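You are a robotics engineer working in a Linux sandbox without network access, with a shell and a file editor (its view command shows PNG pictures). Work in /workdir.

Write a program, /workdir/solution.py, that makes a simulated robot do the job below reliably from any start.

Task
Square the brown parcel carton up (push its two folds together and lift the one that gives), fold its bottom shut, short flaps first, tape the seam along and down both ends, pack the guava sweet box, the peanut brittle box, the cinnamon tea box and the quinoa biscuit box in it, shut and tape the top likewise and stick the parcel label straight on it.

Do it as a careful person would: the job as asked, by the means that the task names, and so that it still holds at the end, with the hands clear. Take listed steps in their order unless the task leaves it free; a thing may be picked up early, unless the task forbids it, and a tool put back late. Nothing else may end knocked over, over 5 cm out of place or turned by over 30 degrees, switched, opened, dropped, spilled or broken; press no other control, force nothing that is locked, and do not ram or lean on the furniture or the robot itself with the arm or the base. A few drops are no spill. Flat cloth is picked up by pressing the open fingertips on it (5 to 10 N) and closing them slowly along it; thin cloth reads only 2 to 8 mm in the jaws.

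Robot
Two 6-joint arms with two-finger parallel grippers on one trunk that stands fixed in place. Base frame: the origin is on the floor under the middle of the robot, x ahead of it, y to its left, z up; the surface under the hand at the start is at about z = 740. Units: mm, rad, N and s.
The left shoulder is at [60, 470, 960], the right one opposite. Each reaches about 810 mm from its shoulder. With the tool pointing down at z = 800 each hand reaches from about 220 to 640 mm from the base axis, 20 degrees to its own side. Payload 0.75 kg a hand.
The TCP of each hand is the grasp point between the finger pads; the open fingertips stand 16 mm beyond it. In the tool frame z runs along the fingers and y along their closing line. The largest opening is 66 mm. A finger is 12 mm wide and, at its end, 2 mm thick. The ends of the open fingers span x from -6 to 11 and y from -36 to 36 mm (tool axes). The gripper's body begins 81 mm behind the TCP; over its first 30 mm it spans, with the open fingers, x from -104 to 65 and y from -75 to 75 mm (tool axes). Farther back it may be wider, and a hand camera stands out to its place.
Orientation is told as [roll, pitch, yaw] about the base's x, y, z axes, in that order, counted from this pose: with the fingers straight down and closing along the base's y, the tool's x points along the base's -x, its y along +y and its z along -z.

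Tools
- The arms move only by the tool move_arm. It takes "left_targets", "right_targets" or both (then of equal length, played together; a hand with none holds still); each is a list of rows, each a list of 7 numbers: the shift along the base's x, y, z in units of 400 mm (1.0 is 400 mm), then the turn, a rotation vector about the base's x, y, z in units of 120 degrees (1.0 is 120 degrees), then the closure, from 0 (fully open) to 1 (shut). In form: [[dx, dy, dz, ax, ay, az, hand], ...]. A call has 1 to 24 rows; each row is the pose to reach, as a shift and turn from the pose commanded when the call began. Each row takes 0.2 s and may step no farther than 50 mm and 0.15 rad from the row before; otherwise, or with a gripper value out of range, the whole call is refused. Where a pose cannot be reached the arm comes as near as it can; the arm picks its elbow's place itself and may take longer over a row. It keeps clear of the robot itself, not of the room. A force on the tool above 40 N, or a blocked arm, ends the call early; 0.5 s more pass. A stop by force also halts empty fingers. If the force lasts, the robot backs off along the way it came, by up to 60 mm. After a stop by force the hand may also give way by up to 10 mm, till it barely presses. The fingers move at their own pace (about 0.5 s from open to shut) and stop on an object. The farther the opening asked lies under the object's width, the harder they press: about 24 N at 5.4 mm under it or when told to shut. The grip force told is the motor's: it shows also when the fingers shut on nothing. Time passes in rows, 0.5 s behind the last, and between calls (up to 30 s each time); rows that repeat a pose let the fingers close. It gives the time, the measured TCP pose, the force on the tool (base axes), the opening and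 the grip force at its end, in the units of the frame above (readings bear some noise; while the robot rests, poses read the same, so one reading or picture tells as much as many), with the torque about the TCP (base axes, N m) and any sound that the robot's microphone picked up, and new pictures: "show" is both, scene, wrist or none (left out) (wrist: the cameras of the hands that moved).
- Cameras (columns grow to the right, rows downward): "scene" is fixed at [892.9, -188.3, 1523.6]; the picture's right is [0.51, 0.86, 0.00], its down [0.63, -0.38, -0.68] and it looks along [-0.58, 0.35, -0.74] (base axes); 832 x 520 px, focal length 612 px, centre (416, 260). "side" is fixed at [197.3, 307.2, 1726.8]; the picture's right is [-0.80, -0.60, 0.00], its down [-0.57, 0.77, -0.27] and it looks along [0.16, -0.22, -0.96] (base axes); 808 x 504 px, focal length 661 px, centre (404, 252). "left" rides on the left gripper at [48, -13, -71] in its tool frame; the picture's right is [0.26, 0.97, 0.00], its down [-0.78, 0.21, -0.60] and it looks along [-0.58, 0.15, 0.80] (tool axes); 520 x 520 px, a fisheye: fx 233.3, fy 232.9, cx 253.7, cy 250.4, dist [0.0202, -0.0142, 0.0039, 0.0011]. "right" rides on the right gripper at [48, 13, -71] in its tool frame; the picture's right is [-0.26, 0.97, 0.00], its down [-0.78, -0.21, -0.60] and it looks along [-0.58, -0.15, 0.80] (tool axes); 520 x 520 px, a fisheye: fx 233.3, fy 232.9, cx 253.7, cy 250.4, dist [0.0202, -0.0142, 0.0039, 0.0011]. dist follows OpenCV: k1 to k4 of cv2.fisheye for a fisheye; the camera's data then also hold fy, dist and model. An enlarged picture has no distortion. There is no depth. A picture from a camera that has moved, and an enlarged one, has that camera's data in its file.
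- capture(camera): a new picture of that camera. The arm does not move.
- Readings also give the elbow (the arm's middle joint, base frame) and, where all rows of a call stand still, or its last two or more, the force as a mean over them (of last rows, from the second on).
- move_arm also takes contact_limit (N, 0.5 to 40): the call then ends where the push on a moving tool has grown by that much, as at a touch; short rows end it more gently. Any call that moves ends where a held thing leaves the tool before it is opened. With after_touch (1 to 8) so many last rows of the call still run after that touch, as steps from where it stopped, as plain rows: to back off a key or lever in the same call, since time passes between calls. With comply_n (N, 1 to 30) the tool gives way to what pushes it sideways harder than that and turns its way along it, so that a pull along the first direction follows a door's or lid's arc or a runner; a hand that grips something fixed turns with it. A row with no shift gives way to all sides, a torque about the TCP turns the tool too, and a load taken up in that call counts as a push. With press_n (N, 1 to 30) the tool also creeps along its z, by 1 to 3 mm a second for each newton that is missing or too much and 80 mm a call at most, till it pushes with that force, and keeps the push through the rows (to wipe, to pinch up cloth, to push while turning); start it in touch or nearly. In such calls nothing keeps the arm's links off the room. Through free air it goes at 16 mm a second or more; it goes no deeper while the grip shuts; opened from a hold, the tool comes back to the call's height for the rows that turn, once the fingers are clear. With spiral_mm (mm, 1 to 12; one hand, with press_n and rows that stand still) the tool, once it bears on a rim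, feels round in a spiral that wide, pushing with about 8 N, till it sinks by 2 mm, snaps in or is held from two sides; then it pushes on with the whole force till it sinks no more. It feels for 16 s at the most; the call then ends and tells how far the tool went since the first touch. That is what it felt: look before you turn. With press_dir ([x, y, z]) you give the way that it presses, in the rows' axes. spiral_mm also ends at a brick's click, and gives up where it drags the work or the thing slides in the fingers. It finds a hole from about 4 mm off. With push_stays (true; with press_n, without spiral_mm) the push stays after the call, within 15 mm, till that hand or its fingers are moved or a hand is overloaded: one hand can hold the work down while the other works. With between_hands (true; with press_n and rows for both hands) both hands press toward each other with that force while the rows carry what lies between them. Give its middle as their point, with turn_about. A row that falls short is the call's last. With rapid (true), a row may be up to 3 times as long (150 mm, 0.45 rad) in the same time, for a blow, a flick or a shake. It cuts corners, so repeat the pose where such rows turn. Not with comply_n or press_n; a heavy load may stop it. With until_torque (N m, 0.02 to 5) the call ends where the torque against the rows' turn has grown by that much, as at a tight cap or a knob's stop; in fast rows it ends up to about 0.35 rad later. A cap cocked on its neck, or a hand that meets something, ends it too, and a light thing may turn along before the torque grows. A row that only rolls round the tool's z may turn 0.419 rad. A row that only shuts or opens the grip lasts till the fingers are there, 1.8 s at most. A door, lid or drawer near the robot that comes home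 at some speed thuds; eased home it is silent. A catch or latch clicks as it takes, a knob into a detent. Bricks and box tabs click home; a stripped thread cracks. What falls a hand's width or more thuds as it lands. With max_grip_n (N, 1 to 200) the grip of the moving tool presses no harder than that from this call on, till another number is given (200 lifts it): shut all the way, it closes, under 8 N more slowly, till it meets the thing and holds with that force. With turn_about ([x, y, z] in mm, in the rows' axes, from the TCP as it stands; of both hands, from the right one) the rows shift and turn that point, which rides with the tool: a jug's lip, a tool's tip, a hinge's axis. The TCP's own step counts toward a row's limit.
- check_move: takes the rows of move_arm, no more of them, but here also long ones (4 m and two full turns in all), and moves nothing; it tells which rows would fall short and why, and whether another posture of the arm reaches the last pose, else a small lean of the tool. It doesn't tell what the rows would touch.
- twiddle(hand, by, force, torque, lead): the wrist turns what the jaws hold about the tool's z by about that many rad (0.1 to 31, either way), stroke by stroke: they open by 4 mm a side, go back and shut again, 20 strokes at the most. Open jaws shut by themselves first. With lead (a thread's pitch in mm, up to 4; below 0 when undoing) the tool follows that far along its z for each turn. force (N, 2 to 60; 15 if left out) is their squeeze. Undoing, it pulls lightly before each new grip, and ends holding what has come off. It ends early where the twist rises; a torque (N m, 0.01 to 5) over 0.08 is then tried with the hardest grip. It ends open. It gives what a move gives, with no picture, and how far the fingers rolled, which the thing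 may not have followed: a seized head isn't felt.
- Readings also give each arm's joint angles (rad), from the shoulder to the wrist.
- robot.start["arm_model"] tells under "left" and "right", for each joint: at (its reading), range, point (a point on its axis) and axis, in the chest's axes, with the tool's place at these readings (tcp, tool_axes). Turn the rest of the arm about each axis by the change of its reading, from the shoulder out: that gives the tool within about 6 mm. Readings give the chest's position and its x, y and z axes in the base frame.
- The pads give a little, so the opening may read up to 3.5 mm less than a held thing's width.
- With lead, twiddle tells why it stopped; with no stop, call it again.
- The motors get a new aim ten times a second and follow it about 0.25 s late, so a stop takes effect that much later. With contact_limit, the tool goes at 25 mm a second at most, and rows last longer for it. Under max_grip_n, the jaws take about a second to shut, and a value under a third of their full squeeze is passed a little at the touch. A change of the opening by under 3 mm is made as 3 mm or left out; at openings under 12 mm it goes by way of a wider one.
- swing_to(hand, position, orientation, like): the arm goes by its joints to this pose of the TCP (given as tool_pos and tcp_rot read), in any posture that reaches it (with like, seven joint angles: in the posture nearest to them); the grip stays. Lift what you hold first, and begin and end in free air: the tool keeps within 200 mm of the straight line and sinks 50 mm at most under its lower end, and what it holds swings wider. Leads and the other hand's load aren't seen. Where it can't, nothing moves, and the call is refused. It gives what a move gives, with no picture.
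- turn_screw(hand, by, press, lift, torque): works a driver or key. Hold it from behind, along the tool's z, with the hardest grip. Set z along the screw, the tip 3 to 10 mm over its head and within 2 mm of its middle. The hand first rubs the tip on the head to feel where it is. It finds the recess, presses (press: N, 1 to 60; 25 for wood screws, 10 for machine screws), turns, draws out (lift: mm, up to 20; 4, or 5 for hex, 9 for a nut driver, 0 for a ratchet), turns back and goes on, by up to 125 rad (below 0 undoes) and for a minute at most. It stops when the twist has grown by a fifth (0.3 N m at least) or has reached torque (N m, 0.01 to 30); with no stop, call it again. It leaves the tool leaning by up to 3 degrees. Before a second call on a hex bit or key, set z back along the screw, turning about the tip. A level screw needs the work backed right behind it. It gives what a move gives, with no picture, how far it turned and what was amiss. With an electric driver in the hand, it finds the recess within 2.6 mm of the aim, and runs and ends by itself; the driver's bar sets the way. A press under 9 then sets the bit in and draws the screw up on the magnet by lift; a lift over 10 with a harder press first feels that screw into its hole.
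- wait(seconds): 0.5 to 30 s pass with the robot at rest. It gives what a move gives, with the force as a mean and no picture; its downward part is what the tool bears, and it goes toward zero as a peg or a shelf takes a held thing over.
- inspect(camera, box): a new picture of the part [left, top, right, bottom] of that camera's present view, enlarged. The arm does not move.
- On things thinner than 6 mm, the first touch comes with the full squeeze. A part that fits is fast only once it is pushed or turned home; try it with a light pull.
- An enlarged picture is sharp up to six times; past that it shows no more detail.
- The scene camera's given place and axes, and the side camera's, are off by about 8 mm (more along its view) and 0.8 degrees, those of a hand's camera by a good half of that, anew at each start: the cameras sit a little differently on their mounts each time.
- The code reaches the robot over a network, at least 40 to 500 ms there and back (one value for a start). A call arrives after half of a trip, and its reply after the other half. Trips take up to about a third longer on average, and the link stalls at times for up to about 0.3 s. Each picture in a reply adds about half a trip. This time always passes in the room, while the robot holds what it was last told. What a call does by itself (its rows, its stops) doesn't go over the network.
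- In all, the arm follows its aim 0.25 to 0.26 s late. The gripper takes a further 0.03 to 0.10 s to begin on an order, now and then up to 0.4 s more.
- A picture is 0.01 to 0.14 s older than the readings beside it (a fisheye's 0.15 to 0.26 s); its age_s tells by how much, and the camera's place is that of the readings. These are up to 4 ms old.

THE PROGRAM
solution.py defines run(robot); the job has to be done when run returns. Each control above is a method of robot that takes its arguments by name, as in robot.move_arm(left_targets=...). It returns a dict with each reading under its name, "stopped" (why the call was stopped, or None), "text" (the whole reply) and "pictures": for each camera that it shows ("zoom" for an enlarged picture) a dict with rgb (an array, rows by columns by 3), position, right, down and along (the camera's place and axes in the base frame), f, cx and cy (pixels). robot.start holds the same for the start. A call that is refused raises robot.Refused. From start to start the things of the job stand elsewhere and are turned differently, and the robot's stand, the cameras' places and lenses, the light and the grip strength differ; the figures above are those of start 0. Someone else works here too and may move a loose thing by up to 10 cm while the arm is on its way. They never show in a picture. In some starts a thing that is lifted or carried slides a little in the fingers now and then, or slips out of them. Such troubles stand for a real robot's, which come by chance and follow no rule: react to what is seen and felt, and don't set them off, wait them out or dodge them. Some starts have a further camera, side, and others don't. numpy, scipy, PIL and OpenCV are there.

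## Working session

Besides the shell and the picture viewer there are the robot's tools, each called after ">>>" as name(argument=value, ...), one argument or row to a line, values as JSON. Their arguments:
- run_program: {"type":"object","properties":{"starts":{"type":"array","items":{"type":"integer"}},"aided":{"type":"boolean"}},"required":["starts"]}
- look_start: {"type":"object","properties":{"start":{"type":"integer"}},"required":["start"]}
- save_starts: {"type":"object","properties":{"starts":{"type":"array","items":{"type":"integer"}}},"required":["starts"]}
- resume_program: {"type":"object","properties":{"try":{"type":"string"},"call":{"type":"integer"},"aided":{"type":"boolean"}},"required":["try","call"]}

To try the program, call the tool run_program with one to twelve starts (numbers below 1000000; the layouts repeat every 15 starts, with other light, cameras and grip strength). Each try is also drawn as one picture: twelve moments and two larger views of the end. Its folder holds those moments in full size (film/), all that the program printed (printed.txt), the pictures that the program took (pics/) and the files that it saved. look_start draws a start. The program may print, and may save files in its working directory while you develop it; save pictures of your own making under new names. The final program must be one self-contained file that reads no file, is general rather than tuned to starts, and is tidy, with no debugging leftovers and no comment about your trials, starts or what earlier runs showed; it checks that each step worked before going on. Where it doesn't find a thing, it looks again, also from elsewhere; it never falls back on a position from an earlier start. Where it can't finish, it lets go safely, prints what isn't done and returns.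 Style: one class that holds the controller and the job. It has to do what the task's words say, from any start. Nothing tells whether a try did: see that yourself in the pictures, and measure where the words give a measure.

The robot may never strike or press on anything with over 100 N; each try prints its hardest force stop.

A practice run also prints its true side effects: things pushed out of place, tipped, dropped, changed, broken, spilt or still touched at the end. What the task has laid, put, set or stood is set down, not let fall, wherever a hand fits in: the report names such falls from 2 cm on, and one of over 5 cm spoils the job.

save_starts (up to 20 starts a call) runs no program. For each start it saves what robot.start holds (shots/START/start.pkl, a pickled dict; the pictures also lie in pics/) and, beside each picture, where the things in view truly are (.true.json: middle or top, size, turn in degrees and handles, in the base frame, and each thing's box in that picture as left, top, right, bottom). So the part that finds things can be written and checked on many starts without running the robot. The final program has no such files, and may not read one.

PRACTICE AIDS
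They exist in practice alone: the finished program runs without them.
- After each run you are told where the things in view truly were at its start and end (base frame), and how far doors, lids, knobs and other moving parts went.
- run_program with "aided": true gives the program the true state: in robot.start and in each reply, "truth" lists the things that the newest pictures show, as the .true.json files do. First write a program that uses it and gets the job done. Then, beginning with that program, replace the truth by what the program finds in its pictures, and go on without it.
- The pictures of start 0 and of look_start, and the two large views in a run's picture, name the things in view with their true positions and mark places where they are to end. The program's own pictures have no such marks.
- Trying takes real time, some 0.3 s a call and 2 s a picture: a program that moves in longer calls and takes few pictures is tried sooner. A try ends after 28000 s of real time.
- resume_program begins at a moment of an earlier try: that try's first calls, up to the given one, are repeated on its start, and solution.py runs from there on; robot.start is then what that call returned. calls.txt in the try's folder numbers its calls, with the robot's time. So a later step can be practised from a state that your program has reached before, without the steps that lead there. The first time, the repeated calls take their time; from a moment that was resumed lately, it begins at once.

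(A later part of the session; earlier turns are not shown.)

```bash
cd /workdir && cat src/10_control.py
```

```text
class ParcelPacker:
    def __init__(self, robot):
        self.robot = robot
        self.reading = robot.start
        self.zero = {h: np.zeros(6) for h in HANDS}
        self.mount = {h: np.zeros(6) for h in HANDS}
        self.grip = {h: OPEN for h in HANDS}
        self.push = {h: np.zeros(3) for h in HANDS}
        self.slack = {h: np.zeros(6) for h in HANDS}
        self.trim = {h: np.zeros(6) for h in HANDS}
        self.aim = {h: self.joints(h) for h in HANDS}
        self.command = {h: self.read_pose(h) for h in HANDS}
        self.synced = {h: False for h in HANDS}
        self.load = {h: np.zeros((0, 4)) for h in HANDS}
        self.tint = {h: np.ones(3) for h in HANDS}
        self.places, self.shapes = {}, {}
        self.things = {"table": level_box((800, 0, TABLE - 200), 0, (1200, 3000, 400)),
                       "stand": level_box((-30, 0, 733), 0, (420, 1200, 200)),
                       "background": level_box((925, 250, 900), 0, (600, 500, 450))}

    # ------------------------------------------------------------------ readings

    def call(self, name, **arguments):
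        reply = getattr(self.robot, name)(**arguments)
        if "left_tool_pos" in reply:
            self.reading = reply
        return reply

    def read_pose(self, hand):
        angles = self.reading[hand + "_tcp_rot"]
        return vec(*self.reading[hand + "_tool_pos"]), Rotation.from_euler("xyz", angles).as_matrix() @ DOWN

    def read_joints(self, hand):
        q = vec(*self.reading[hand + "_joint angles"])[[0, 1, 3, 4, 5, 6]]
        for _ in range(2):
            p, R = forward(hand, q)
            told_p, told_R = self.read_pose(hand)
            J = jacobian(hand, q) * vec(1, 1, 1, 200, 200, 200)[:, None]
            gap = np.r_[told_p - p, 200 * rotvec(told_R @ R.T)]
            q = q + np.linalg.solve(J.T @ J + 400 * np.eye(6), J.T @ gap)
        return q

    def joints(self, hand):
        return self.read_joints(hand) + self.zero[hand]

    def pose(self, hand):
        """Where the tool truly is."""
        return forward(hand, self.joints(hand))

    def aimed(self, hand):
        """Where the tool was last sent."""
        return forward(hand, self.aim[hand])

    def force(self, hand):
        return vec(*self.reading[hand + "_wrist_force"])

    def width(self, hand):
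        return self.reading[hand + "_grip_width"]

    # ------------------------------------------------------------------ motion

    def motor_aim(self, hand, q, slack, push):
        """The motor angles that bring the joints to q against sag, friction and a force on the tool."""
        points = arm_chain(hand, q)[0]
        reach = np.hypot(*(points[3] - points[0])[:2])
        friction = vec(0.002, 0.003 + 2.5e-5 * reach, 0.008, 0.003, 0.005, 0.003)
        sag = vec(0.0, friction[1], 0.009, 0.0, 0.0, 0.0)
        give = jacobian(hand, q)[:3].T @ push / STIFFNESS
        return q - self.zero[hand] - sag + friction * slack + give + self.trim[hand]

    def trace(self, hand, q, step, fractions):
        """The postures at some fractions of the way from q to a waypoint; None if one is out of reach."""
        p0, R0 = forward(hand, q)
        p1 = p0 if step.p is None else step.p
        R1 = R0 if step.R is None else step.R
        if step.joints is not None:
            goal = inverse(hand, p1, R1) if step.joints is True else step.joints
            return [q + (goal - q) * f for f in fractions] if within_range(goal) else None
        spin, way = rotvec(R1 @ R0.T), []
        for f in fractions:
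            q = inverse(hand, p0 + (p1 - p0) * f, from_rotvec(spin * f) @ R0, q)
            if not within_range(q):
                return None
            way.append(q)
        return way

    def plan(self, paths, pace, spin):
        """Cuts the waypoints of one or both hands into rows of (posture, grip, push)."""
        rows = {h: [(self.aim[h], self.grip[h], self.push[h])] for h in paths}
        for i in range(max(map(len, paths.values()))):
            steps = {h: path[i] if i < len(path) else Step() for h, path in paths.items()}
            count = 1
            for h, step in steps.items():
                q, _, push = rows[h][-1]
                way = self.trace(h, q, step, np.linspace(0, 1, 9))
                if way is None:
                    raise Trouble(f"the {h} hand cannot reach {np.round(step.p if step.p is not None else 0)}")
                for a, b in zip(way, way[1:]):
                    (pa, Ra), (pb, Rb) = forward(h, a), forward(h, b)
                    count = max(count, 8 * np.linalg.norm(pb - pa) / pace, 8 * np.abs(b - a).max() / 0.25,
                                8 * np.linalg.norm(rotvec(Rb @ Ra.T)) / spin)
                if step.push is not None:
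                    count = max(count, np.linalg.norm(step.push - push) / 4)
            fractions = np.linspace(0, 1, int(np.ceil(count - 1e-3)) + 1)[1:]
            for h, step in steps.items():
                q, grip, push = rows[h][-1]
                way = self.trace(h, q, step, fractions)
                if way is None:
                    raise Trouble(f"the {h} hand cannot follow its way")
                end = push if step.push is None else step.push
                rows[h] += [(q, grip if step.grip is None else step.grip, push + (end - push) * f)
                            for q, f in zip(way, fractions)]
        return {h: r[1:] for h, r in rows.items()}

    def move(self, left=None, right=None, pace=30.0, spin=0.11, dwell=0, **options):
        """Moves along waypoints at pace mm and spin rad a row. Tells whether the end was reached."""
        paths = {h: [p] if isinstance(p, Step) else list(p) for h, p in zip(HANDS, (left, right)) if p is not None}
        rows = self.plan(paths, pace, spin)
        rows = {h: r + r[-1:] * dwell for h, r in rows.items()}
        total = len(next(iter(rows.values())))
        size = int(np.ceil(total / np.ceil(total / 22)))
        return all(self.play({h: r[i:i + size] for h, r in rows.items()}, options) for i in range(0, total, size))

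    def play(self, rows, options):
        targets, ends = {}, {}
        for h, path in rows.items():
            (p0, R0), q0, slack = self.command[h], self.aim[h], self.slack[h]
            last_p, last_R = p0, R0
            targets[h + "_targets"] = []
            for q, grip, push in path:
                slack, q0 = np.clip(slack + (q - q0) / 0.003, -1, 1), q
                p, R = forward(h, self.motor_aim(h, q, slack, push))
                shift, spin = p - last_p, rotvec(R @ last_R.T)
                last_p = last_p + shift * min(1.0, 49 / (np.linalg.norm(shift) + 1e-9))
                last_R = from_rotvec(spin * min(1.0, 0.147 / (np.linalg.norm(spin) + 1e-9))) @ last_R
                targets[h + "_targets"].append(
                    [*map(float, (last_p - p0) / 400), *map(float, rotvec(last_R @ R0.T) / np.radians(120)), float(grip)])
            ends[h] = (last_p, last_R), slack
        reply = self.call("move_arm", **targets, **options)
        reached = not reply["stopped"] and "out of reach" not in reply["text"]
        for h, path in rows.items():
            self.aim[h], self.grip[h], self.push[h] = path[-1]
            self.command[h], self.slack[h] = ends[h]
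            if not reached:
                self.aim[h], self.push[h] = self.joints(h), np.zeros(3)
                self.command[h], self.synced[h] = self.read_pose(h), False
        return reached

    def sync(self, hand):
        """In free air: makes the robot's commanded pose known exactly."""
        if self.synced[hand]:
            return
        q = self.motor_aim(hand, self.aim[hand], self.slack[hand], np.zeros(3))
        p, R = forward(hand, q)
        try:
            self.call("swing_to", hand=hand, position=p.tolist(), like=np.insert(q, 2, 0.0).tolist(),
                      orientation=Rotation.from_matrix(R @ DOWN).as_euler("xyz").tolist())
        except self.robot.Refused:
            return
        self.command[hand], self.synced[hand] = (p, R), True

    # ------------------------------------------------------------------ clearance

    def balls(self, hand, q, grip, fingers=True):
        """Balls (x, y, z, radius) that enclose an arm and what it holds."""
        points, _, p, R = arm_chain(hand, q)
        finger = FINGER_BALLS[0 if fingers else 4:] + vec(0, 33 * (1 - grip), 0, 0)
        tool = np.vstack([finger, finger * vec(1, -1, 1, 1), HAND_BALLS, self.load[hand]])
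        links = [[*(a + (b - a) * f), 34] for a, b in (points[1:3], points[2:4]) for f in (0.4, 0.6, 0.8, 1.0)]
        return np.vstack([np.c_[p + tool[:, :3] @ R.T, tool[:, 3]], links])

    def clearance(self, hand, q, grip=None, skip=(), fingers=True):
        """How near an arm in a posture comes to the other arm or a known thing, and to which."""
        mine = self.balls(hand, q, self.grip[hand] if grip is None else grip, fingers)
        gaps = {name: (box_distance(box, mine[:, :3]) - mine[:, 3]).min()
                for name, box in self.things.items() if name not in skip}
        other = HANDS[hand == "left"]
        if other not in skip:
            its = self.balls(other, self.aim[other], self.grip[other])
            gaps[other] = (np.linalg.norm(mine[:, None, :3] - its[:, :3], axis=2) - mine[:, 3:] - its[:, 3]).min()
        return min((gap, name) for name, gap in gaps.items())

    def postures(self, hand, steps, samples=3):
        """For each posture of the wrist in which some waypoints can be followed, the postures on the way."""
        plain = inverse(hand, steps[0].p, steps[0].R)
        if plain is None:
            return
        flipped = np.r_[plain[:3], wrap(plain[3] + np.pi, 2 * np.pi), -plain[4], wrap(plain[5] + np.pi, 2 * np.pi)]
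        for start in filter(within_range, (plain, flipped)):
            way = [start]
            for step in steps[1:]:
                more = self.trace(hand, way[-1], step, np.linspace(0, 1, samples + 1)[1:])
                if more is None:
                    break
                way += more
            else:
                yield np.array(way)

    def ease(self, hand, steps):
        """How far (in mm, more or less) a way stays from the arm's limits, and its postures."""
        best = -np.inf, None
        for way in self.postures(hand, steps):
            limits = np.minimum(way - JOINT_RANGE[:, 0], JOINT_RANGE[:, 1] - way).min()
            stretch = (UPPER_LENGTH + FOREARM) * (1 - np.sin((way[:, 2].min() - STRAIGHT) / 2 + np.pi / 2))
            margin = min(150 * limits, stretch, 150 * (np.abs(way[:, 4]).min() - 0.1), 40.0)
            best = max(best, (margin - np.abs(way[:, 3]).max(), way), key=lambda pair: pair[0])
        return best

    def choose(self, hand, paths, skip=(), grip=None, enough=15.0):
        """Of some lists of waypoints, the one with most room; of those with enough, the first."""
        best = -np.inf, None
        for steps in paths:
            score, way = self.ease(hand, steps)
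            if score > best[0]:
                score = min(score, *(self.clearance(hand, q, grip, skip, False)[0] for q in way[::2]))
                best = max(best, (score, steps), key=lambda pair: pair[0])
            if best[0] >= enough:
                break
        if best[0] < -3:
            raise Trouble(f"the {hand} hand has no room for its next move")
        return best[1]

    def route(self, hand, step, skip=(), then=()):
        """Waypoints of a short way through free air to a pose from which further ones can be followed."""
        start = self.aim[hand]
        way = self.ease(hand, [step, *then])[1]
        if way is None:
            raise Trouble(f"the {hand} hand cannot reach {np.round(step.p)}")
        goal = way[0]
        grip = min(self.grip[hand], self.grip[hand] if step.grip is None else step.grip)

        def raised(q):
            p, R = forward(hand, q)
            inward = unit((shoulder(hand) - p) * vec(1, 1, 0))
            found = (inverse(hand, p + up * Z + back * inward, R, q)
                     for up, back in ((50, 0), (110, 0), (180, 0), (260, 0), (110, 70), (200, 120)))
            return [q] + [v for v in found if within_range(v)]

        known = {}

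        def room(a, b):
            key = a.tobytes() + b.tobytes()
            if key not in known:
                count = 2 + int(np.abs(b - a).max() / 0.06)
                known[key] = min(self.clearance(hand, a + (b - a) * f, grip, skip)[0] for f in np.linspace(0, 1, count))
            return known[key]

        wanted = min(25.0, room(start, start) - 1, room(goal, goal) - 1)
        home = inverse(hand, vec(300, -400 * side_of(hand), 1150), DOWN)
        ways = [[start, a, *via, b, goal] for a in raised(start) for b in raised(goal) for via in ([], [home])]
        ways.sort(key=lambda way: sum(np.abs(b - a)[:5].max() for a, b in zip(way, way[1:])))
        for way in ways:
            if all(room(a, b) >= (wanted if i in (0, len(way) - 2) or a is start or b is goal else 20)
                   for i, (a, b) in enumerate(zip(way, way[1:]))):
                return [Step(grip=step.grip, joints=b) for a, b in zip(way, way[1:]) if b is not a]
        raise Trouble(f"the {hand} hand finds no free way to {np.round(step.p)}")

    def travel(self, hand, step, skip=(), then=(), **options):
        """Goes through free air to a pose."""
        self.sync(hand)
        return self.move(**{hand: self.route(hand, step, skip, then)}, **options)

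    # ------------------------------------------------------------------ cameras

    def look(self, hand):
        """A picture of a hand's camera, placed where that camera truly is."""
        picture = self.call("capture", camera=hand)["pictures"][hand]
        p, R = self.read_pose(hand)
        u, _, vt = np.linalg.svd(np.stack([picture[k] for k in ("right", "down", "along")], 1))
        view = dict(hand=hand, rgb=picture["rgb"], q=self.read_joints(hand),
                    on_tool=(R.T @ (picture["position"] - p), R.T @ u @ vt),
                    focal=vec(picture["f"], picture["fy"]), centre=vec(picture["cx"], picture["cy"]) - 0.5,
                    dist=list(picture["dist"]),
                    arms=[(h, self.read_joints(h), 1 - self.width(h) / 66) for h in HANDS])
        return self.place(view)

    def place(self, view):
        p, R = forward(view["hand"], view["q"] + self.zero[view["hand"]])
        mount = self.mount[view["hand"]]
        view["tool"] = p, R
        view["p"] = p + R @ (view["on_tool"][0] + mount[:3])
        view["R"] = R @ from_rotvec(mount[3:]) @ view["on_tool"][1]
        return view

    def calibrate(self, views):
        """Fits the joints' zero points and the cameras' mounts to the features that the views share."""
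        sift, found = cv2.SIFT_create(1800, contrastThreshold=0.02), []
        for view in views:
            grey = cv2.resize(cv2.cvtColor(view["rgb"], cv2.COLOR_RGB2GRAY), None, fx=2, fy=2,
                              interpolation=cv2.INTER_CUBIC)
            keys, marks = sift.detectAndCompute(grey, None)
            pixels = (np.array([k.pt for k in keys]) - 0.75) / 2
            found.append((pixels, camera_rays(view, pixels), np.sqrt(marks / marks.sum(1, keepdims=True))))
        first, second, rays_a, rays_b = [], [], [], []
        for i, (pixels, rays, marks) in enumerate(found):
            for j, (pixels_j, rays_j, marks_j) in enumerate(found[:i]):
                if np.linalg.norm(views[i]["p"] - views[j]["p"]) < 25:
                    continue
                likeness = marks @ marks_j.T
                best = likeness.argmax(1)
                gaps = np.sqrt(np.maximum(2 - 2 * np.partition(likeness, -2, axis=1)[:, -2:], 1e-6))
                good = np.flatnonzero((gaps[:, 1] < 0.75 * gaps[:, 0])
                                      & (likeness.argmax(0)[best] == np.arange(len(best)))
                                      & (np.linalg.norm(pixels - pixels_j[best], axis=1) > 4))
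                first += [i] * len(good)
                second += [j] * len(good)
                rays_a.append(rays[good])
                rays_b.append(rays_j[best[good]])
        rays_a, rays_b, first, second = np.vstack(rays_a), np.vstack(rays_b), np.array(first), np.array(second)
        spread = np.tile(np.r_[np.radians([0.4, 0.4, 0.4, 2, 2, 2]), 3, 3, 3, np.radians([0.4, 0.4, 0.4])], 2)

        def misfit(x):
            for h, part in zip(HANDS, (x * spread).reshape(2, 12)):
                self.zero[h], self.mount[h] = part[:6], part[6:]
            places, axes = (np.array([self.place(v)[k] for v in views]) for k in "pR")
            a = np.einsum("nij,nj->ni", axes[first], rays_a)
            b = np.einsum("nij,nj->ni", axes[second], rays_b)
            base = unit(places[second] - places[first])
            na, nb = np.cross(base, a), np.cross(base, b)
            return (na * b).sum(1) / np.sqrt((na ** 2).sum(1) + (nb ** 2).sum(1) + 1e-4)

        x = np.zeros(24)
        for scale in (0.06, 0.04, 0.03, 0.02, 0.015, 0.01, 0.007, 0.005, 0.003, 0.002, 0.002, 0.002, 0.002):
            r = misfit(x)
            J = np.stack([(misfit(x + 1e-3 * e) - r) / 1e-3 for e in np.eye(24)], 1)
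            weight = 0.3 / (1 + (r / scale) ** 2) ** 2 / scale ** 2
            x = x - np.linalg.solve(J.T @ (J * weight[:, None]) + np.eye(24), J.T @ (weight * r) + x)
        return int((np.abs(misfit(x)) < 0.003).sum())
```

```bash
cd /workdir && cat src/15_sight.py src/20_survey.py build.py t7.py; cat dv.py
```

```text
    # ------------------------------------------------------------------ finding things

    def unhidden(self, view):
        """The rays of a view's pixels in the base frame, and which pixels the arms leave free."""
        if "free" not in view:
            rows, columns = view["rgb"].shape[:2]
            pixels = np.stack(np.meshgrid(np.arange(columns), np.arange(rows)), -1)
            rays = (camera_rays(view, pixels) @ view["R"].T).astype(np.float32)
            free = (np.linalg.norm(pixels - view["centre"], axis=-1) < 1.1 * view["focal"][0])
            for hand, q, grip in view["arms"]:
                for *centre, radius in self.balls(hand, q + self.zero[hand], grip):
                    way = centre - view["p"]
                    distance = np.linalg.norm(way)
                    if distance > radius + 22:
                        free &= rays @ way.astype(np.float32) < np.sqrt(distance ** 2 - (radius + 2) ** 2)
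            view["rays"], view["free"] = rays, free
        return view["rays"], view["free"]

    def table_colour(self, view):
        """The mean colour of the bare table in a view; None if too little of it shows."""
        rays, free = self.unhidden(view)
        hits = view["p"] + rays * ((TABLE - view["p"][2]) / np.minimum(rays[..., 2:], -0.01))
        pixels = view["rgb"][free & (np.abs(hits[..., 0] - 480) < 130) & (np.abs(hits[..., 1] - 150) < 520)]
        pixels = pixels[(pixels.min(1) > 0.72 * pixels.max(1)) & (pixels.min(1) > 60)]
        return np.median(pixels, 0) if len(pixels) > 2000 else None

    def evidence(self, view, colour):
        """For each pixel, how far it speaks for (up to 1) or against (down to -1) a colour."""
        rgb = cv2.GaussianBlur((view["rgb"] / self.tint[view["hand"]]).astype(np.float32), (0, 0), 0.7)
        if colour is WHITE:
            table = self.table_colour(view)
            level = 170.0 if table is None else min(1.35 * table.min(), (table.min() + 250) / 2)
            return np.clip((view["rgb"].min(2) - level) / 10, -1, 1).astype(np.float32) * self.unhidden(view)[1]
        hue, saturation, value = cv2.split(cv2.cvtColor(rgb, cv2.COLOR_RGB2HSV))
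        match = np.minimum((colour[1] - np.abs(wrap(hue - colour[0]))) / 4, (saturation - colour[2]) / 0.1)
        return np.clip(match, -1, 1) * np.clip((value - 20) / 25, 0, 1) * self.unhidden(view)[1]

    @staticmethod
    def silhouette(view, faces):
        mask = np.zeros(view["rgb"].shape[:2], np.uint8)
        for face in np.round(16 * np.clip(project(view, faces), -500, 1000)).astype(np.int32):
            cv2.fillPoly(mask, [face], 1, shift=4)
        return mask

    def agreement(self, views, maps, faces):
        """The evidence inside the silhouettes of some faces."""
        masks = (self.silhouette(view, faces) for view in views)
        return sum(cv2.mean(evidence, mask)[0] * cv2.countNonZero(mask) for evidence, mask in zip(maps, masks))

    def sharpness(self, views, maps, faces):
        """How clearly the outline of some faces shows: 1 at best, 0 or less where it doesn't."""
        contrast, length = 0.0, 150.0
        for view, evidence in zip(views, maps):
            mask, brush = self.silhouette(view, faces), np.ones((9, 9), np.uint8)
            band = 2.0 * mask - cv2.erode(mask, brush) - cv2.dilate(mask, brush)
            contrast, length = contrast + (band * evidence).sum(), length + np.abs(band * evidence).sum()
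        return contrast / length

    @staticmethod
    def climb(merit, start, steps, finest):
        """The nearest maximum of a function, by trying steps that are halved in turn."""
        best, steps = (merit(start), start), np.diag(steps)
        while steps[0, 0] >= finest:
            before = best[0]
            for step in steps:
                best = max([best] + [(merit(x), x) for x in (best[1] + step, best[1] - step)], key=lambda t: t[0])
            if best[0] <= before:
                steps = steps / 2
        return best

    def search(self, views, maps, shape, near, radius):
        """The place in a circle at which a shape fits best, as seen from above."""
        cell, reach = 5.0, np.linalg.norm(shape[..., :2], axis=-1).max() + 20
        half, count = int(reach / cell), int((radius + reach) / cell)
        x, y = np.meshgrid(*(c + cell * np.arange(-count, count + 1) for c in near[:2]))
        plane = np.stack([x, y, np.full_like(x, TABLE + shape[..., 2].max())], -1)
        seen = [cv2.remap(evidence, project(view, plane).astype(np.float32), None, cv2.INTER_LINEAR)
                for view, evidence in zip(views, maps)]
        above = sum(seen) / (sum(map(np.abs, seen)) + 0.5)
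        allowed, found = np.hypot(x - near[0], y - near[1]) <= radius, []
        for yaw in range(-90, 90, 9):
            template = np.zeros((2 * half + 1,) * 2, np.uint8)
            for face in np.round(placed((0, 0, yaw), shape)[..., :2] / cell + half).astype(np.int32):
                cv2.fillPoly(template, [face], 1)
            ring = cv2.dilate(template, np.ones((7, 7), np.uint8)) - template
            score = cv2.filter2D(above, -1, template / template.sum() - 0.6 * ring / ring.sum()) - 9 * ~allowed
            found.append((score.max(), x.flat[score.argmax()], y.flat[score.argmax()], yaw))
        return vec(*max(found)[1:])

    def find(self, name, views, colour, shapes, near=None, radius=130.0):
        """Finds a thing, notes its place and tells which of some shapes it has; None if it doesn't show."""
        maps = [self.evidence(view, colour) for view in views]
        starts = [self.places[name]] if near is None else []
        starts.append(self.search(views, maps, shapes[0], starts[0] if near is None else near, radius))
        fits = []
        for index, shape in enumerate(shapes):
            for start in starts:
                fits.append((*self.climb(lambda place: self.agreement(views, maps, placed(place, shape)),
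                                         start, vec(8, 8, 4), 0.25), index))
            starts = [max(fits, key=lambda fit: fit[0])[1]]
        _, place, index = max(fits, key=lambda fit: fit[0])
        self.quality = self.sharpness(views, maps, placed(place, shapes[index]))
        if self.quality < 0.45:
            return None
        self.note(name, place, shapes[index])
        return index

    def note(self, name, place, shape):
        self.places[name], self.shapes[name], self.things[name] = vec(*place), shape, bounds(place, shape)
    # ------------------------------------------------------------------ survey

    def tour(self):
        """Looks at the table with both hands from many sides and calibrates on those pictures."""
        self.move(*(Step(vec(330, -300 * side_of(h), 1040), DOWN, joints=True) for h in HANDS))
        for h in HANDS:
            self.sync(h)
        # x, y, z, lean (degrees), the way it leans, and the hand's turn about the upright
        stations = {
            "left": [(330, 330, 1060, 0, 0, 0), (400, 600, 930, 0, 0, 0), (330, 560, 960, 35, -70, -40),
                     (420, 430, 930, 25, 180, -100), (470, 280, 900, 20, -60, -130), (400, 150, 920, 40, -70, -60),
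                     (480, 200, 900, 30, 0, 10), (440, 380, 920, 25, 80, 80), (340, 250, 1000, 10, 180, 30)],
            "right": [(330, -260, 1040, 0, 0, 0), (350, -130, 920, 0, 0, 0), (440, -100, 930, 35, 40, 60),
                      (480, -200, 900, 20, 100, 130), (400, -280, 900, 30, 90, 90), (330, -330, 930, 20, 180, 30),
                      (450, -260, 900, 25, -40, -50), (400, -180, 900, 15, 180, -20), (330, -200, 1000, 15, 60, 40)]}
        views = []
        for pair in zip(*stations.values()):
            self.move(*(Step(vec(x, y, z), turn(np.cross(heading(way), Z), lean) @ turn(Z, spin) @ DOWN, joints=True)
                        for x, y, z, lean, way, spin in pair), dwell=2)
            views += [self.look(h) for h in HANDS]
        matches = self.calibrate(views)
        for h in HANDS:
            self.aim[h] = self.aim[h] + self.zero[h]
        return views, matches

import glob,sys
s=''.join(open(f).read() for f in sorted(glob.glob('/workdir/src/*.py')))
open('/workdir/job.py','w').write(s)
from job import *
import pickle,time,lay
from PIL import Image
np.set_printoptions(precision=1,suppress=True,linewidth=220)
ims=[]
for s in (0,8,11):
    key,zero,mount,views,T=pickle.load(open(f'runs/011_start{s}/views.pkl','rb'))
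    d=ParcelPacker(lay.Fake(s)); d.zero,d.mount=zero,mount
    for i,v in enumerate(views):
        v['arms']=[(w['hand'],w['q'],0) for w in views[i//2*2:i//2*2+2]]; d.place(v)
    t=time.time()
    for h in HANDS:
        c=[d.table_colour(v) for v in views if v['hand']==h]; c=np.array([x for x in c if x is not None]); d.tint[h]=np.median(c/c.mean(1,keepdims=True),0); print(h,c.mean(1),d.tint[h]*100)
    print('t',time.time()-t)
    A,e=lay.flat(T); tr={'carton':(*(A+185*e)[:2],bearing(e)+90),'gun':(*T['red tape gun']['centre'][:2],T['red tape gun']['yaw']),'label':(*T['parcel label']['centre'][:2],T['parcel label']['yaw']+90)}
    for n in GOODS: tr[n]=(*T[n]['centre'][:2],T[n]['yaw'])
    todo=[('carton',CARD,[tube_shape(2)]),('gun',RED,[GUN_SHAPE]),('label',WHITE,[label_shape(75)])]+[(n,GOODS[n][0],[goods_shape(n,9),goods_shape(n,0)]) for n in GOODS]
    for n,c,sh in todo:
        t=time.time(); i=d.find(n,views,c,sh,(450,150),600); err=d.places.get(n,np.nan)-vec(*tr[n]); err[2]=wrap(err[2],180)
        print(s,n,i,err,'q %.2f t %.1f'%(d.quality,time.time()-t))
    row=[]
    for i in (0,2,3,5):
        v=views[i]; im=v['rgb'].copy(); im[~v['free']]=im[~v['free']]//2+vec(0,0,90).astype(np.uint8)
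        for n in d.places:
            m=d.silhouette(v,placed(d.places[n],d.shapes[n])); im[(cv2.dilate(m,np.ones((3,3),np.uint8))-m)>0]=(0,255,255)
        row.append(im)
    ims.append(np.hstack(row))
Image.fromarray(np.vstack(ims)).resize((1664,1248)).save('v/m.png')
import sys,time,pickle,os,glob,copy
sys.path.insert(0,'/workdir')
from job import *
from PIL import Image
np.set_printoptions(precision=1,suppress=True,linewidth=220)
SKIP=('robot','t0','log','T','reading','ncall','verbose')
def start_key(s): return tuple(np.round(s['pictures']['scene']['position']).astype(int))
class D(ParcelPacker):
    """dev wrapper: logging, checkpoints, truth"""
    def __init__(s,robot,ck=None):
        s.log=[]; s.t0=time.time(); s.T={}; s.ncall=0; s.verbose=True
        if ck is None:
            super().__init__(robot); s.cams={c:{k:v for k,v in p.items() if k!='rgb'}|{'shape':p['rgb'].shape} for c,p in robot.start['pictures'].items() if c in('scene','side')}; s.key=start_key(robot.start)
        else:
            st=pickle.load(open(f'/workdir/runs/{ck}.ck','rb')); super().__init__(robot)
            s.__dict__.update(st)
            if 'left_tool_pos' in robot.start: s.reading=robot.start
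        s.note(robot.start)
    def note(s,r):
        for t in r.get('truth') or []: s.T[t['name'].replace('brown parcel carton','c').strip()]=t
    def call(s,name,**a):
        r=super().call(name,**a); s.ncall+=1; s.note(r)
        if r.get('stopped') or 'out of reach' in r.get('text',''):
            print('  !!',s.ncall,[l[:170] for l in r['text'].split('\n') if 'stopped' in l or 'reach' in l])
        for l in r.get('text','').split('\n'):
            if 'sound' in l or 'hear' in l: print('  sound',s.ncall,l)
        return r
    def play(s,rows,options):
        ok=super().play(rows,options)
        s.log.append(dict(n=s.ncall,ok=ok,hands=list(rows),reading={k:v for k,v in s.reading.items() if k not in('pictures','text','truth')},
            **{k:copy.deepcopy(getattr(s,k)) for k in('aim','command','slack','push','synced','zero')}))
        return ok
    def ck(s,name):
        pickle.dump({k:v for k,v in s.__dict__.items() if k not in('robot','t0','log','verbose')}|{'reading':{k:v for k,v in s.reading.items() if k!='pictures'}},open(f'{name}.ck','wb'))
        pickle.dump(s.log,open('moves.pkl','wb'))
        print('CK',name,'call',s.ncall)
    def cached(s):
        """calibration of this start from an earlier tour"""
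        s.zero,s.mount=pickle.load(open('/workdir/cal.pkl','rb'))[s.key]
        for h in HANDS: s.aim[h]=s.joints(h); s.sync(h)
    def rep(s,tag,hs=HANDS):
        o=f"{tag} #{s.ncall} t={s.reading['clock']:.0f}/{time.time()-s.t0:.0f}"
        for h in hs:
            p,R=s.pose(h); c,Rc=s.aimed(h)
            o+=f" |{h[0]} {p} e={p-c} er={np.degrees(rotvec(R@Rc.T))} F={s.force(h)} w={s.width(h)}"
        print(o)
    def see(s,name,P=None,size=280,cams=('scene','side')):
        for c in cams:
            if c in HANDS or P is None: p=s.call('capture',camera=c)['pictures'][c]
            else:
                p=s.cams[c]; d=np.asarray(P,float)-p['position']; z=d@p['along']; u=(p['cx']+p['f']*(d@p['right'])/z,p['cy']+p['f']*(d@p['down'])/z); h=size*p['f']/z; hh,ww=p['shape'][:2]
                p=s.call('inspect',camera=c,box=[int(max(0,u[0]-h)),int(max(0,u[1]-h*.62)),int(min(ww,u[0]+h)),int(min(hh,u[1]+h*.62))])['pictures']['zoom']
            Image.fromarray(p['rgb']).save(f'{name}_{c}.png')
        s.ang(name)
    def ang(s,tag):
        g=lambda k:('%.0f'%s.T[k]['now'] if k in s.T else '?')
        c=s.T.get('c',{}); i=s.T.get('c inside',{})
        if s.T: print(f"{tag}: wall {g('c left wall')}/{g('c right wall')}",*[e+' '+','.join(w[0].upper()+g(f'c {w} {e} flap') for w in('left','right','front','back')) for e in('bottom','top')],'c',c.get('centre'),c.get('yaw'),c.get('tilt'),'in',i.get('top'),i.get('yaw'))
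TIP=vec(3,0,16)
def at(p,R,point=TIP,**k): return Step(np.asarray(p,float)-R@point,R,**k)
def tipof(d,h,point=TIP):
    p,R=d.pose(h); return p+R@point
def zoomh(d,name,h,P,half=70):
    p,R=d.pose(h); 
    if not hasattr(d,'proto'): d.proto={}
    if h not in d.proto: d.proto[h]=d.look(h)
    w=d.place(dict(d.proto[h],q=d.read_joints(h))); u=project(w,P)
    a=np.clip(u-half,0,520-2*half).astype(int)
    p=d.call('inspect',camera=h,box=[int(a[0]),int(a[1]),int(a[0]+2*half),int(a[1]+2*half)])['pictures']['zoom']
    Image.fromarray(p['rgb']).save(f'{name}.png')
def gun_in_tool(d):
    """gun axes and origin in the left tool's frame, from the truth (assumes no roll about the handle)"""
    g=d.T['red tape gun']; p,R=d.pose('left'); c=R.T@(g['centre']-p); k=unit(c-R.T@(g['handles'][0]-p))
    w=unit(np.cross(k,Y)); w=w*-np.sign(w[2] if abs(w[2])>.2 else -w[0]*d.gsign); s=np.cross(w,k); a=np.arctan2(13,94)
    u=k*np.cos(a)-s*np.sin(a); return c,np.stack([u,np.cross(w,u),w],1)
def truth_frame(d,cams=('scene','side')):
    """carton frame from fresh truth: O, axes [a (right->left wall), b (front->back), h (bottom->top)], wall angle"""
    if DRY and hasattr(d,'frame'): return d.frame
    old=d.T; d.T={}
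    for c in cams:
        if c in d.cams or c in HANDS: d.call('capture',camera=c)
    T=d.T; d.T={**old,**T}
    th=next((T[k]['now'] if 'back' not in k else 180-T[k]['now'] for k in('c left wall','c right wall','c back wall') if k in T),90); t=np.radians(th)
    s=vec(-np.cos(t),np.sin(t),0); o=vec(np.sin(t),np.cos(t),0)
    mid={'front':-75*s-2*Y,'back':75*s+2*Y,'left':110*X+2*o,'right':-110*X-2*o}; m=[];w=[]
    for k,p in mid.items():
        n='c' if k=='front' else f'c {k} wall'
        if n in T: m.append(p); w.append(T[n]['centre'])
        for e,sg in(('top',1),('bottom',-1)):
            n=f'c {k} {e} flap'
            if n in T: m.append(p+sg*Z*(50.5 if k in('front','back') else 47)); w.append(T[n]['pivot'])
    m=np.array(m); w=np.array(w,float); r,res=Rotation.align_vectors(w-w.mean(0),m-m.mean(0)); R=r.as_matrix()
    O=w.mean(0)-R@m.mean(0); print('   frame',O,'a %.1f'%bearing(R[:,0]),'h',R[:,2]*100,'wall',th,'n',len(m),'res %.1f'%res)
    d.frame=O,R,th
    return O,R,th
FLAPS={'left':(1,0),'right':(-1,0),'far':(0,1),'near':(0,-1)}
class Rim:
    """upper end of the standing carton: C centre at long hinge height"""
    def __init__(s,O,F,th=90):
        s.C=O+50.5*Z; s.a=unit(F[:,0]*vec(1,1,0)); s.a=s.a*np.sign(s.a[1]); s.b=np.cross(s.a,Z); s.ang={k:0. for k in FLAPS}
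    def hinge(s,k):
        i,j=FLAPS[k]; out=i*s.a+j*s.b
        return s.C+112*i*s.a+77*j*s.b-3.5*abs(i)*Z,out,np.cross(Z,out)
    def on(s,k,phi,r,off=2,along=0):
        H,out,t=s.hinge(k); c,n=np.cos(np.radians(phi)),np.sin(np.radians(phi))
        return H+r*(c*Z-n*out)+off*(n*Z+c*out)+along*t
    def normal(s,k,phi):
        H,out,t=s.hinge(k); return np.sin(np.radians(phi))*Z+np.cos(np.radians(phi))*out
    def boxes(s,**ang):
        o={}
        for k,(i,j) in FLAPS.items():
            H,out,t=s.hinge(k); w=75 if i else 112; phi=ang.get(k,s.ang[k]); n=s.normal(k,phi)
            o['w_'+k]=Box(H-90*Z,np.stack([t,out,Z],1),vec(w+2,2,90))
            o['f_'+k]=Box(s.on(k,phi,38,0),np.stack([t,n,np.cross(t,n)],1),vec(w-2,2,38))
        return o
def choose(d,hand,pts,worlds,grip=1,leans=range(0,61,10),ok=lambda R:True,spot=TIP,cap=10,pref=None):
    """one orientation for a list of tip points; worlds: extra boxes at each"""
    base=dict(d.things); best=[]
    for lean in leans:
        for way in (range(0,360,30) if lean else [0]):
            for roll in range(0,360,30):
                R=turn(np.cross(heading(way),Z),lean)@turn(Z,roll)@DOWN
                if not ok(R): continue
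                q=None; sc=99
                for p,w in zip(pts,worlds):
                    q=inverse(hand,p-R@spot,R,q)
                    if not within_range(q,.05) or q[2]<.45 or abs(q[4])<.25: sc=-99; break
                    d.things={**base,**w}; sc=min(sc,d.clearance(hand,q,grip,skip=HANDS,fingers=False)[0])
                    if sc<-5: break
                best.append((min(sc,cap)-lean/20-abs(q[5] if q is not None else 0)*.3-(pref(R) if pref else 0),sc,lean,way,roll))
    d.things=base; b=max(best); print('   choose',hand,np.round(b,1))
    return turn(np.cross(heading(b[3]),Z),b[2])@turn(Z,b[4])@DOWN
def firm(d,hands,limit=12,n=2,gain=.8):
    for _ in range(n):
        st={}
        for h in hands:
            J=jacobian(h,d.aim[h])[:3]; C=(J/STIFFNESS)@J.T; err=d.aimed(h)[0]-d.pose(h)[0]
            f=d.push[h]+gain*np.linalg.solve(C+1.0*np.eye(3),err); st[h]=Step(push=f*min(1,limit/np.linalg.norm(f)))
        d.move(**st,dwell=1)
    print('     push',[d.push[h] for h in hands])
ROLLER=vec(135,-44.5,0)
def gunR(G,m,beta):
    u=-Z*np.cos(np.radians(beta))-m*np.sin(np.radians(beta)); w=np.cross(Z,m)
    return np.stack([u,np.cross(w,u),w],1)@G.T
def held(x):
    """gun origin and axes in the tool from (u of TCP, w of TCP, droop deg, twist deg)"""
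    c,n=np.cos(np.radians(x[2])),np.sin(np.radians(x[2])); G=np.array([[c,0,n],[0,-1,0],[n,0,-c]])@turn(Z,x[3])
    return -G@vec(x[0],-13,x[1]),G
def fit_held(v,x0=(-50,0,53,0),rad=37.5,verbose=False):
    p,R=v['tool']; rgb=v['rgb'].astype(float); red=(rgb[...,0]>1.9*rgb[...,1]+8)&(rgb[...,1]<1.5*rgb[...,2]+8)
    c,G=held(x0); u=project(v,p+R@(c+G@vec(30,14,25))).round().astype(int)
    lab,n=ndimage.label(ndimage.binary_opening(red,iterations=1)); ids=lab[max(0,u[1]-15):u[1]+15,u[0]-30:u[0]+30]; m=ndimage.binary_fill_holes(lab==np.bincount(ids[ids>0]).argmax())
    hull=cv2.convexHull(np.argwhere(m)[:,::-1].astype(np.int32))[:,0]; rays=camera_rays(v,hull)@v['R'].T@R; o=R.T@(v['p']-p)
    def f(x):
        c,G=held(x); a=(o-c)@G; d=rays@G; q=a+d*((25-a[2])/d[:,2])[:,None]
        return np.r_[np.hypot(q[:,0]-30,q[:,1]-14)-rad,(x-x0)/vec(5,3,4,5)]
    s=least_squares(f,vec(*x0),loss='soft_l1')
    if verbose: print(s.x,np.abs(s.fun).mean())
    return s.x
DRY=bool(os.environ.get('DRY'))
if DRY:
    class FakeRobot:
        Refused=Exception
        def __init__(s,start): s.start=start
    def _play(s,rows,options):
        s.ncall+=1; worst=(999,'','')
        for i in range(len(next(iter(rows.values())))):
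            for h,path in rows.items(): s.aim[h],s.grip[h],s.push[h]=path[i]
            for h in rows: worst=min(worst,(*s.clearance(h,s.aim[h],fingers=False),h))
        if worst[0]<8: print('   near',s.ncall,'%.0f'%worst[0],*worst[1:])
        s.reading=dict(s.reading,clock=s.reading['clock']+.2*(i+1)+1.0); return True
    D.play=_play; D.joints=lambda s,h:s.aim[h] if hasattr(s,'aim') and h in s.aim else s.read_joints(h)
    D.see=lambda s,*a,**k:None; D.ck=lambda s,n:None; D.sync=lambda s,h:None; D.look=lambda s,h:dict(rgb=np.zeros((4,4,3),np.uint8)); zoomh=lambda *a,**k:None
    def _call(s,name,**a):
        s.ncall+=1
        if name=='capture': s.T.update(s.T0)
        return {}
    D.call=_call; _init=D.__init__
    def _i(s,robot,ck=None): _init(s,robot,ck); s.T0=dict(s.T)
    D.__init__=_i
    fit_held=lambda v,x0=(-50,0,53,0),**k:vec(*x0)
GUN=np.array([[30+27*i,14+27*j,0,34] for i,j in((1,0),(-1,0),(0,1),(0,-1))]+[[135,-44.5,12,17],[135,-44.5,-12,17],[95,-22,0,30]],float)
```

```bash
cd /workdir; cat dry.py
```

```text
import os,sys,re,pickle,runpy
os.environ['DRY']='1'
import dv
src=open('solution.py').read(); m=re.search(r"ck='([^']+)'",src)
start=pickle.load(open(f'runs/{m.group(1)}.ck','rb'))['reading'] if m else pickle.load(open(f'shots/{sys.argv[1]}/start.pkl','rb'))
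runpy.run_path('solution.py')['run'](dv.FakeRobot(start))
```

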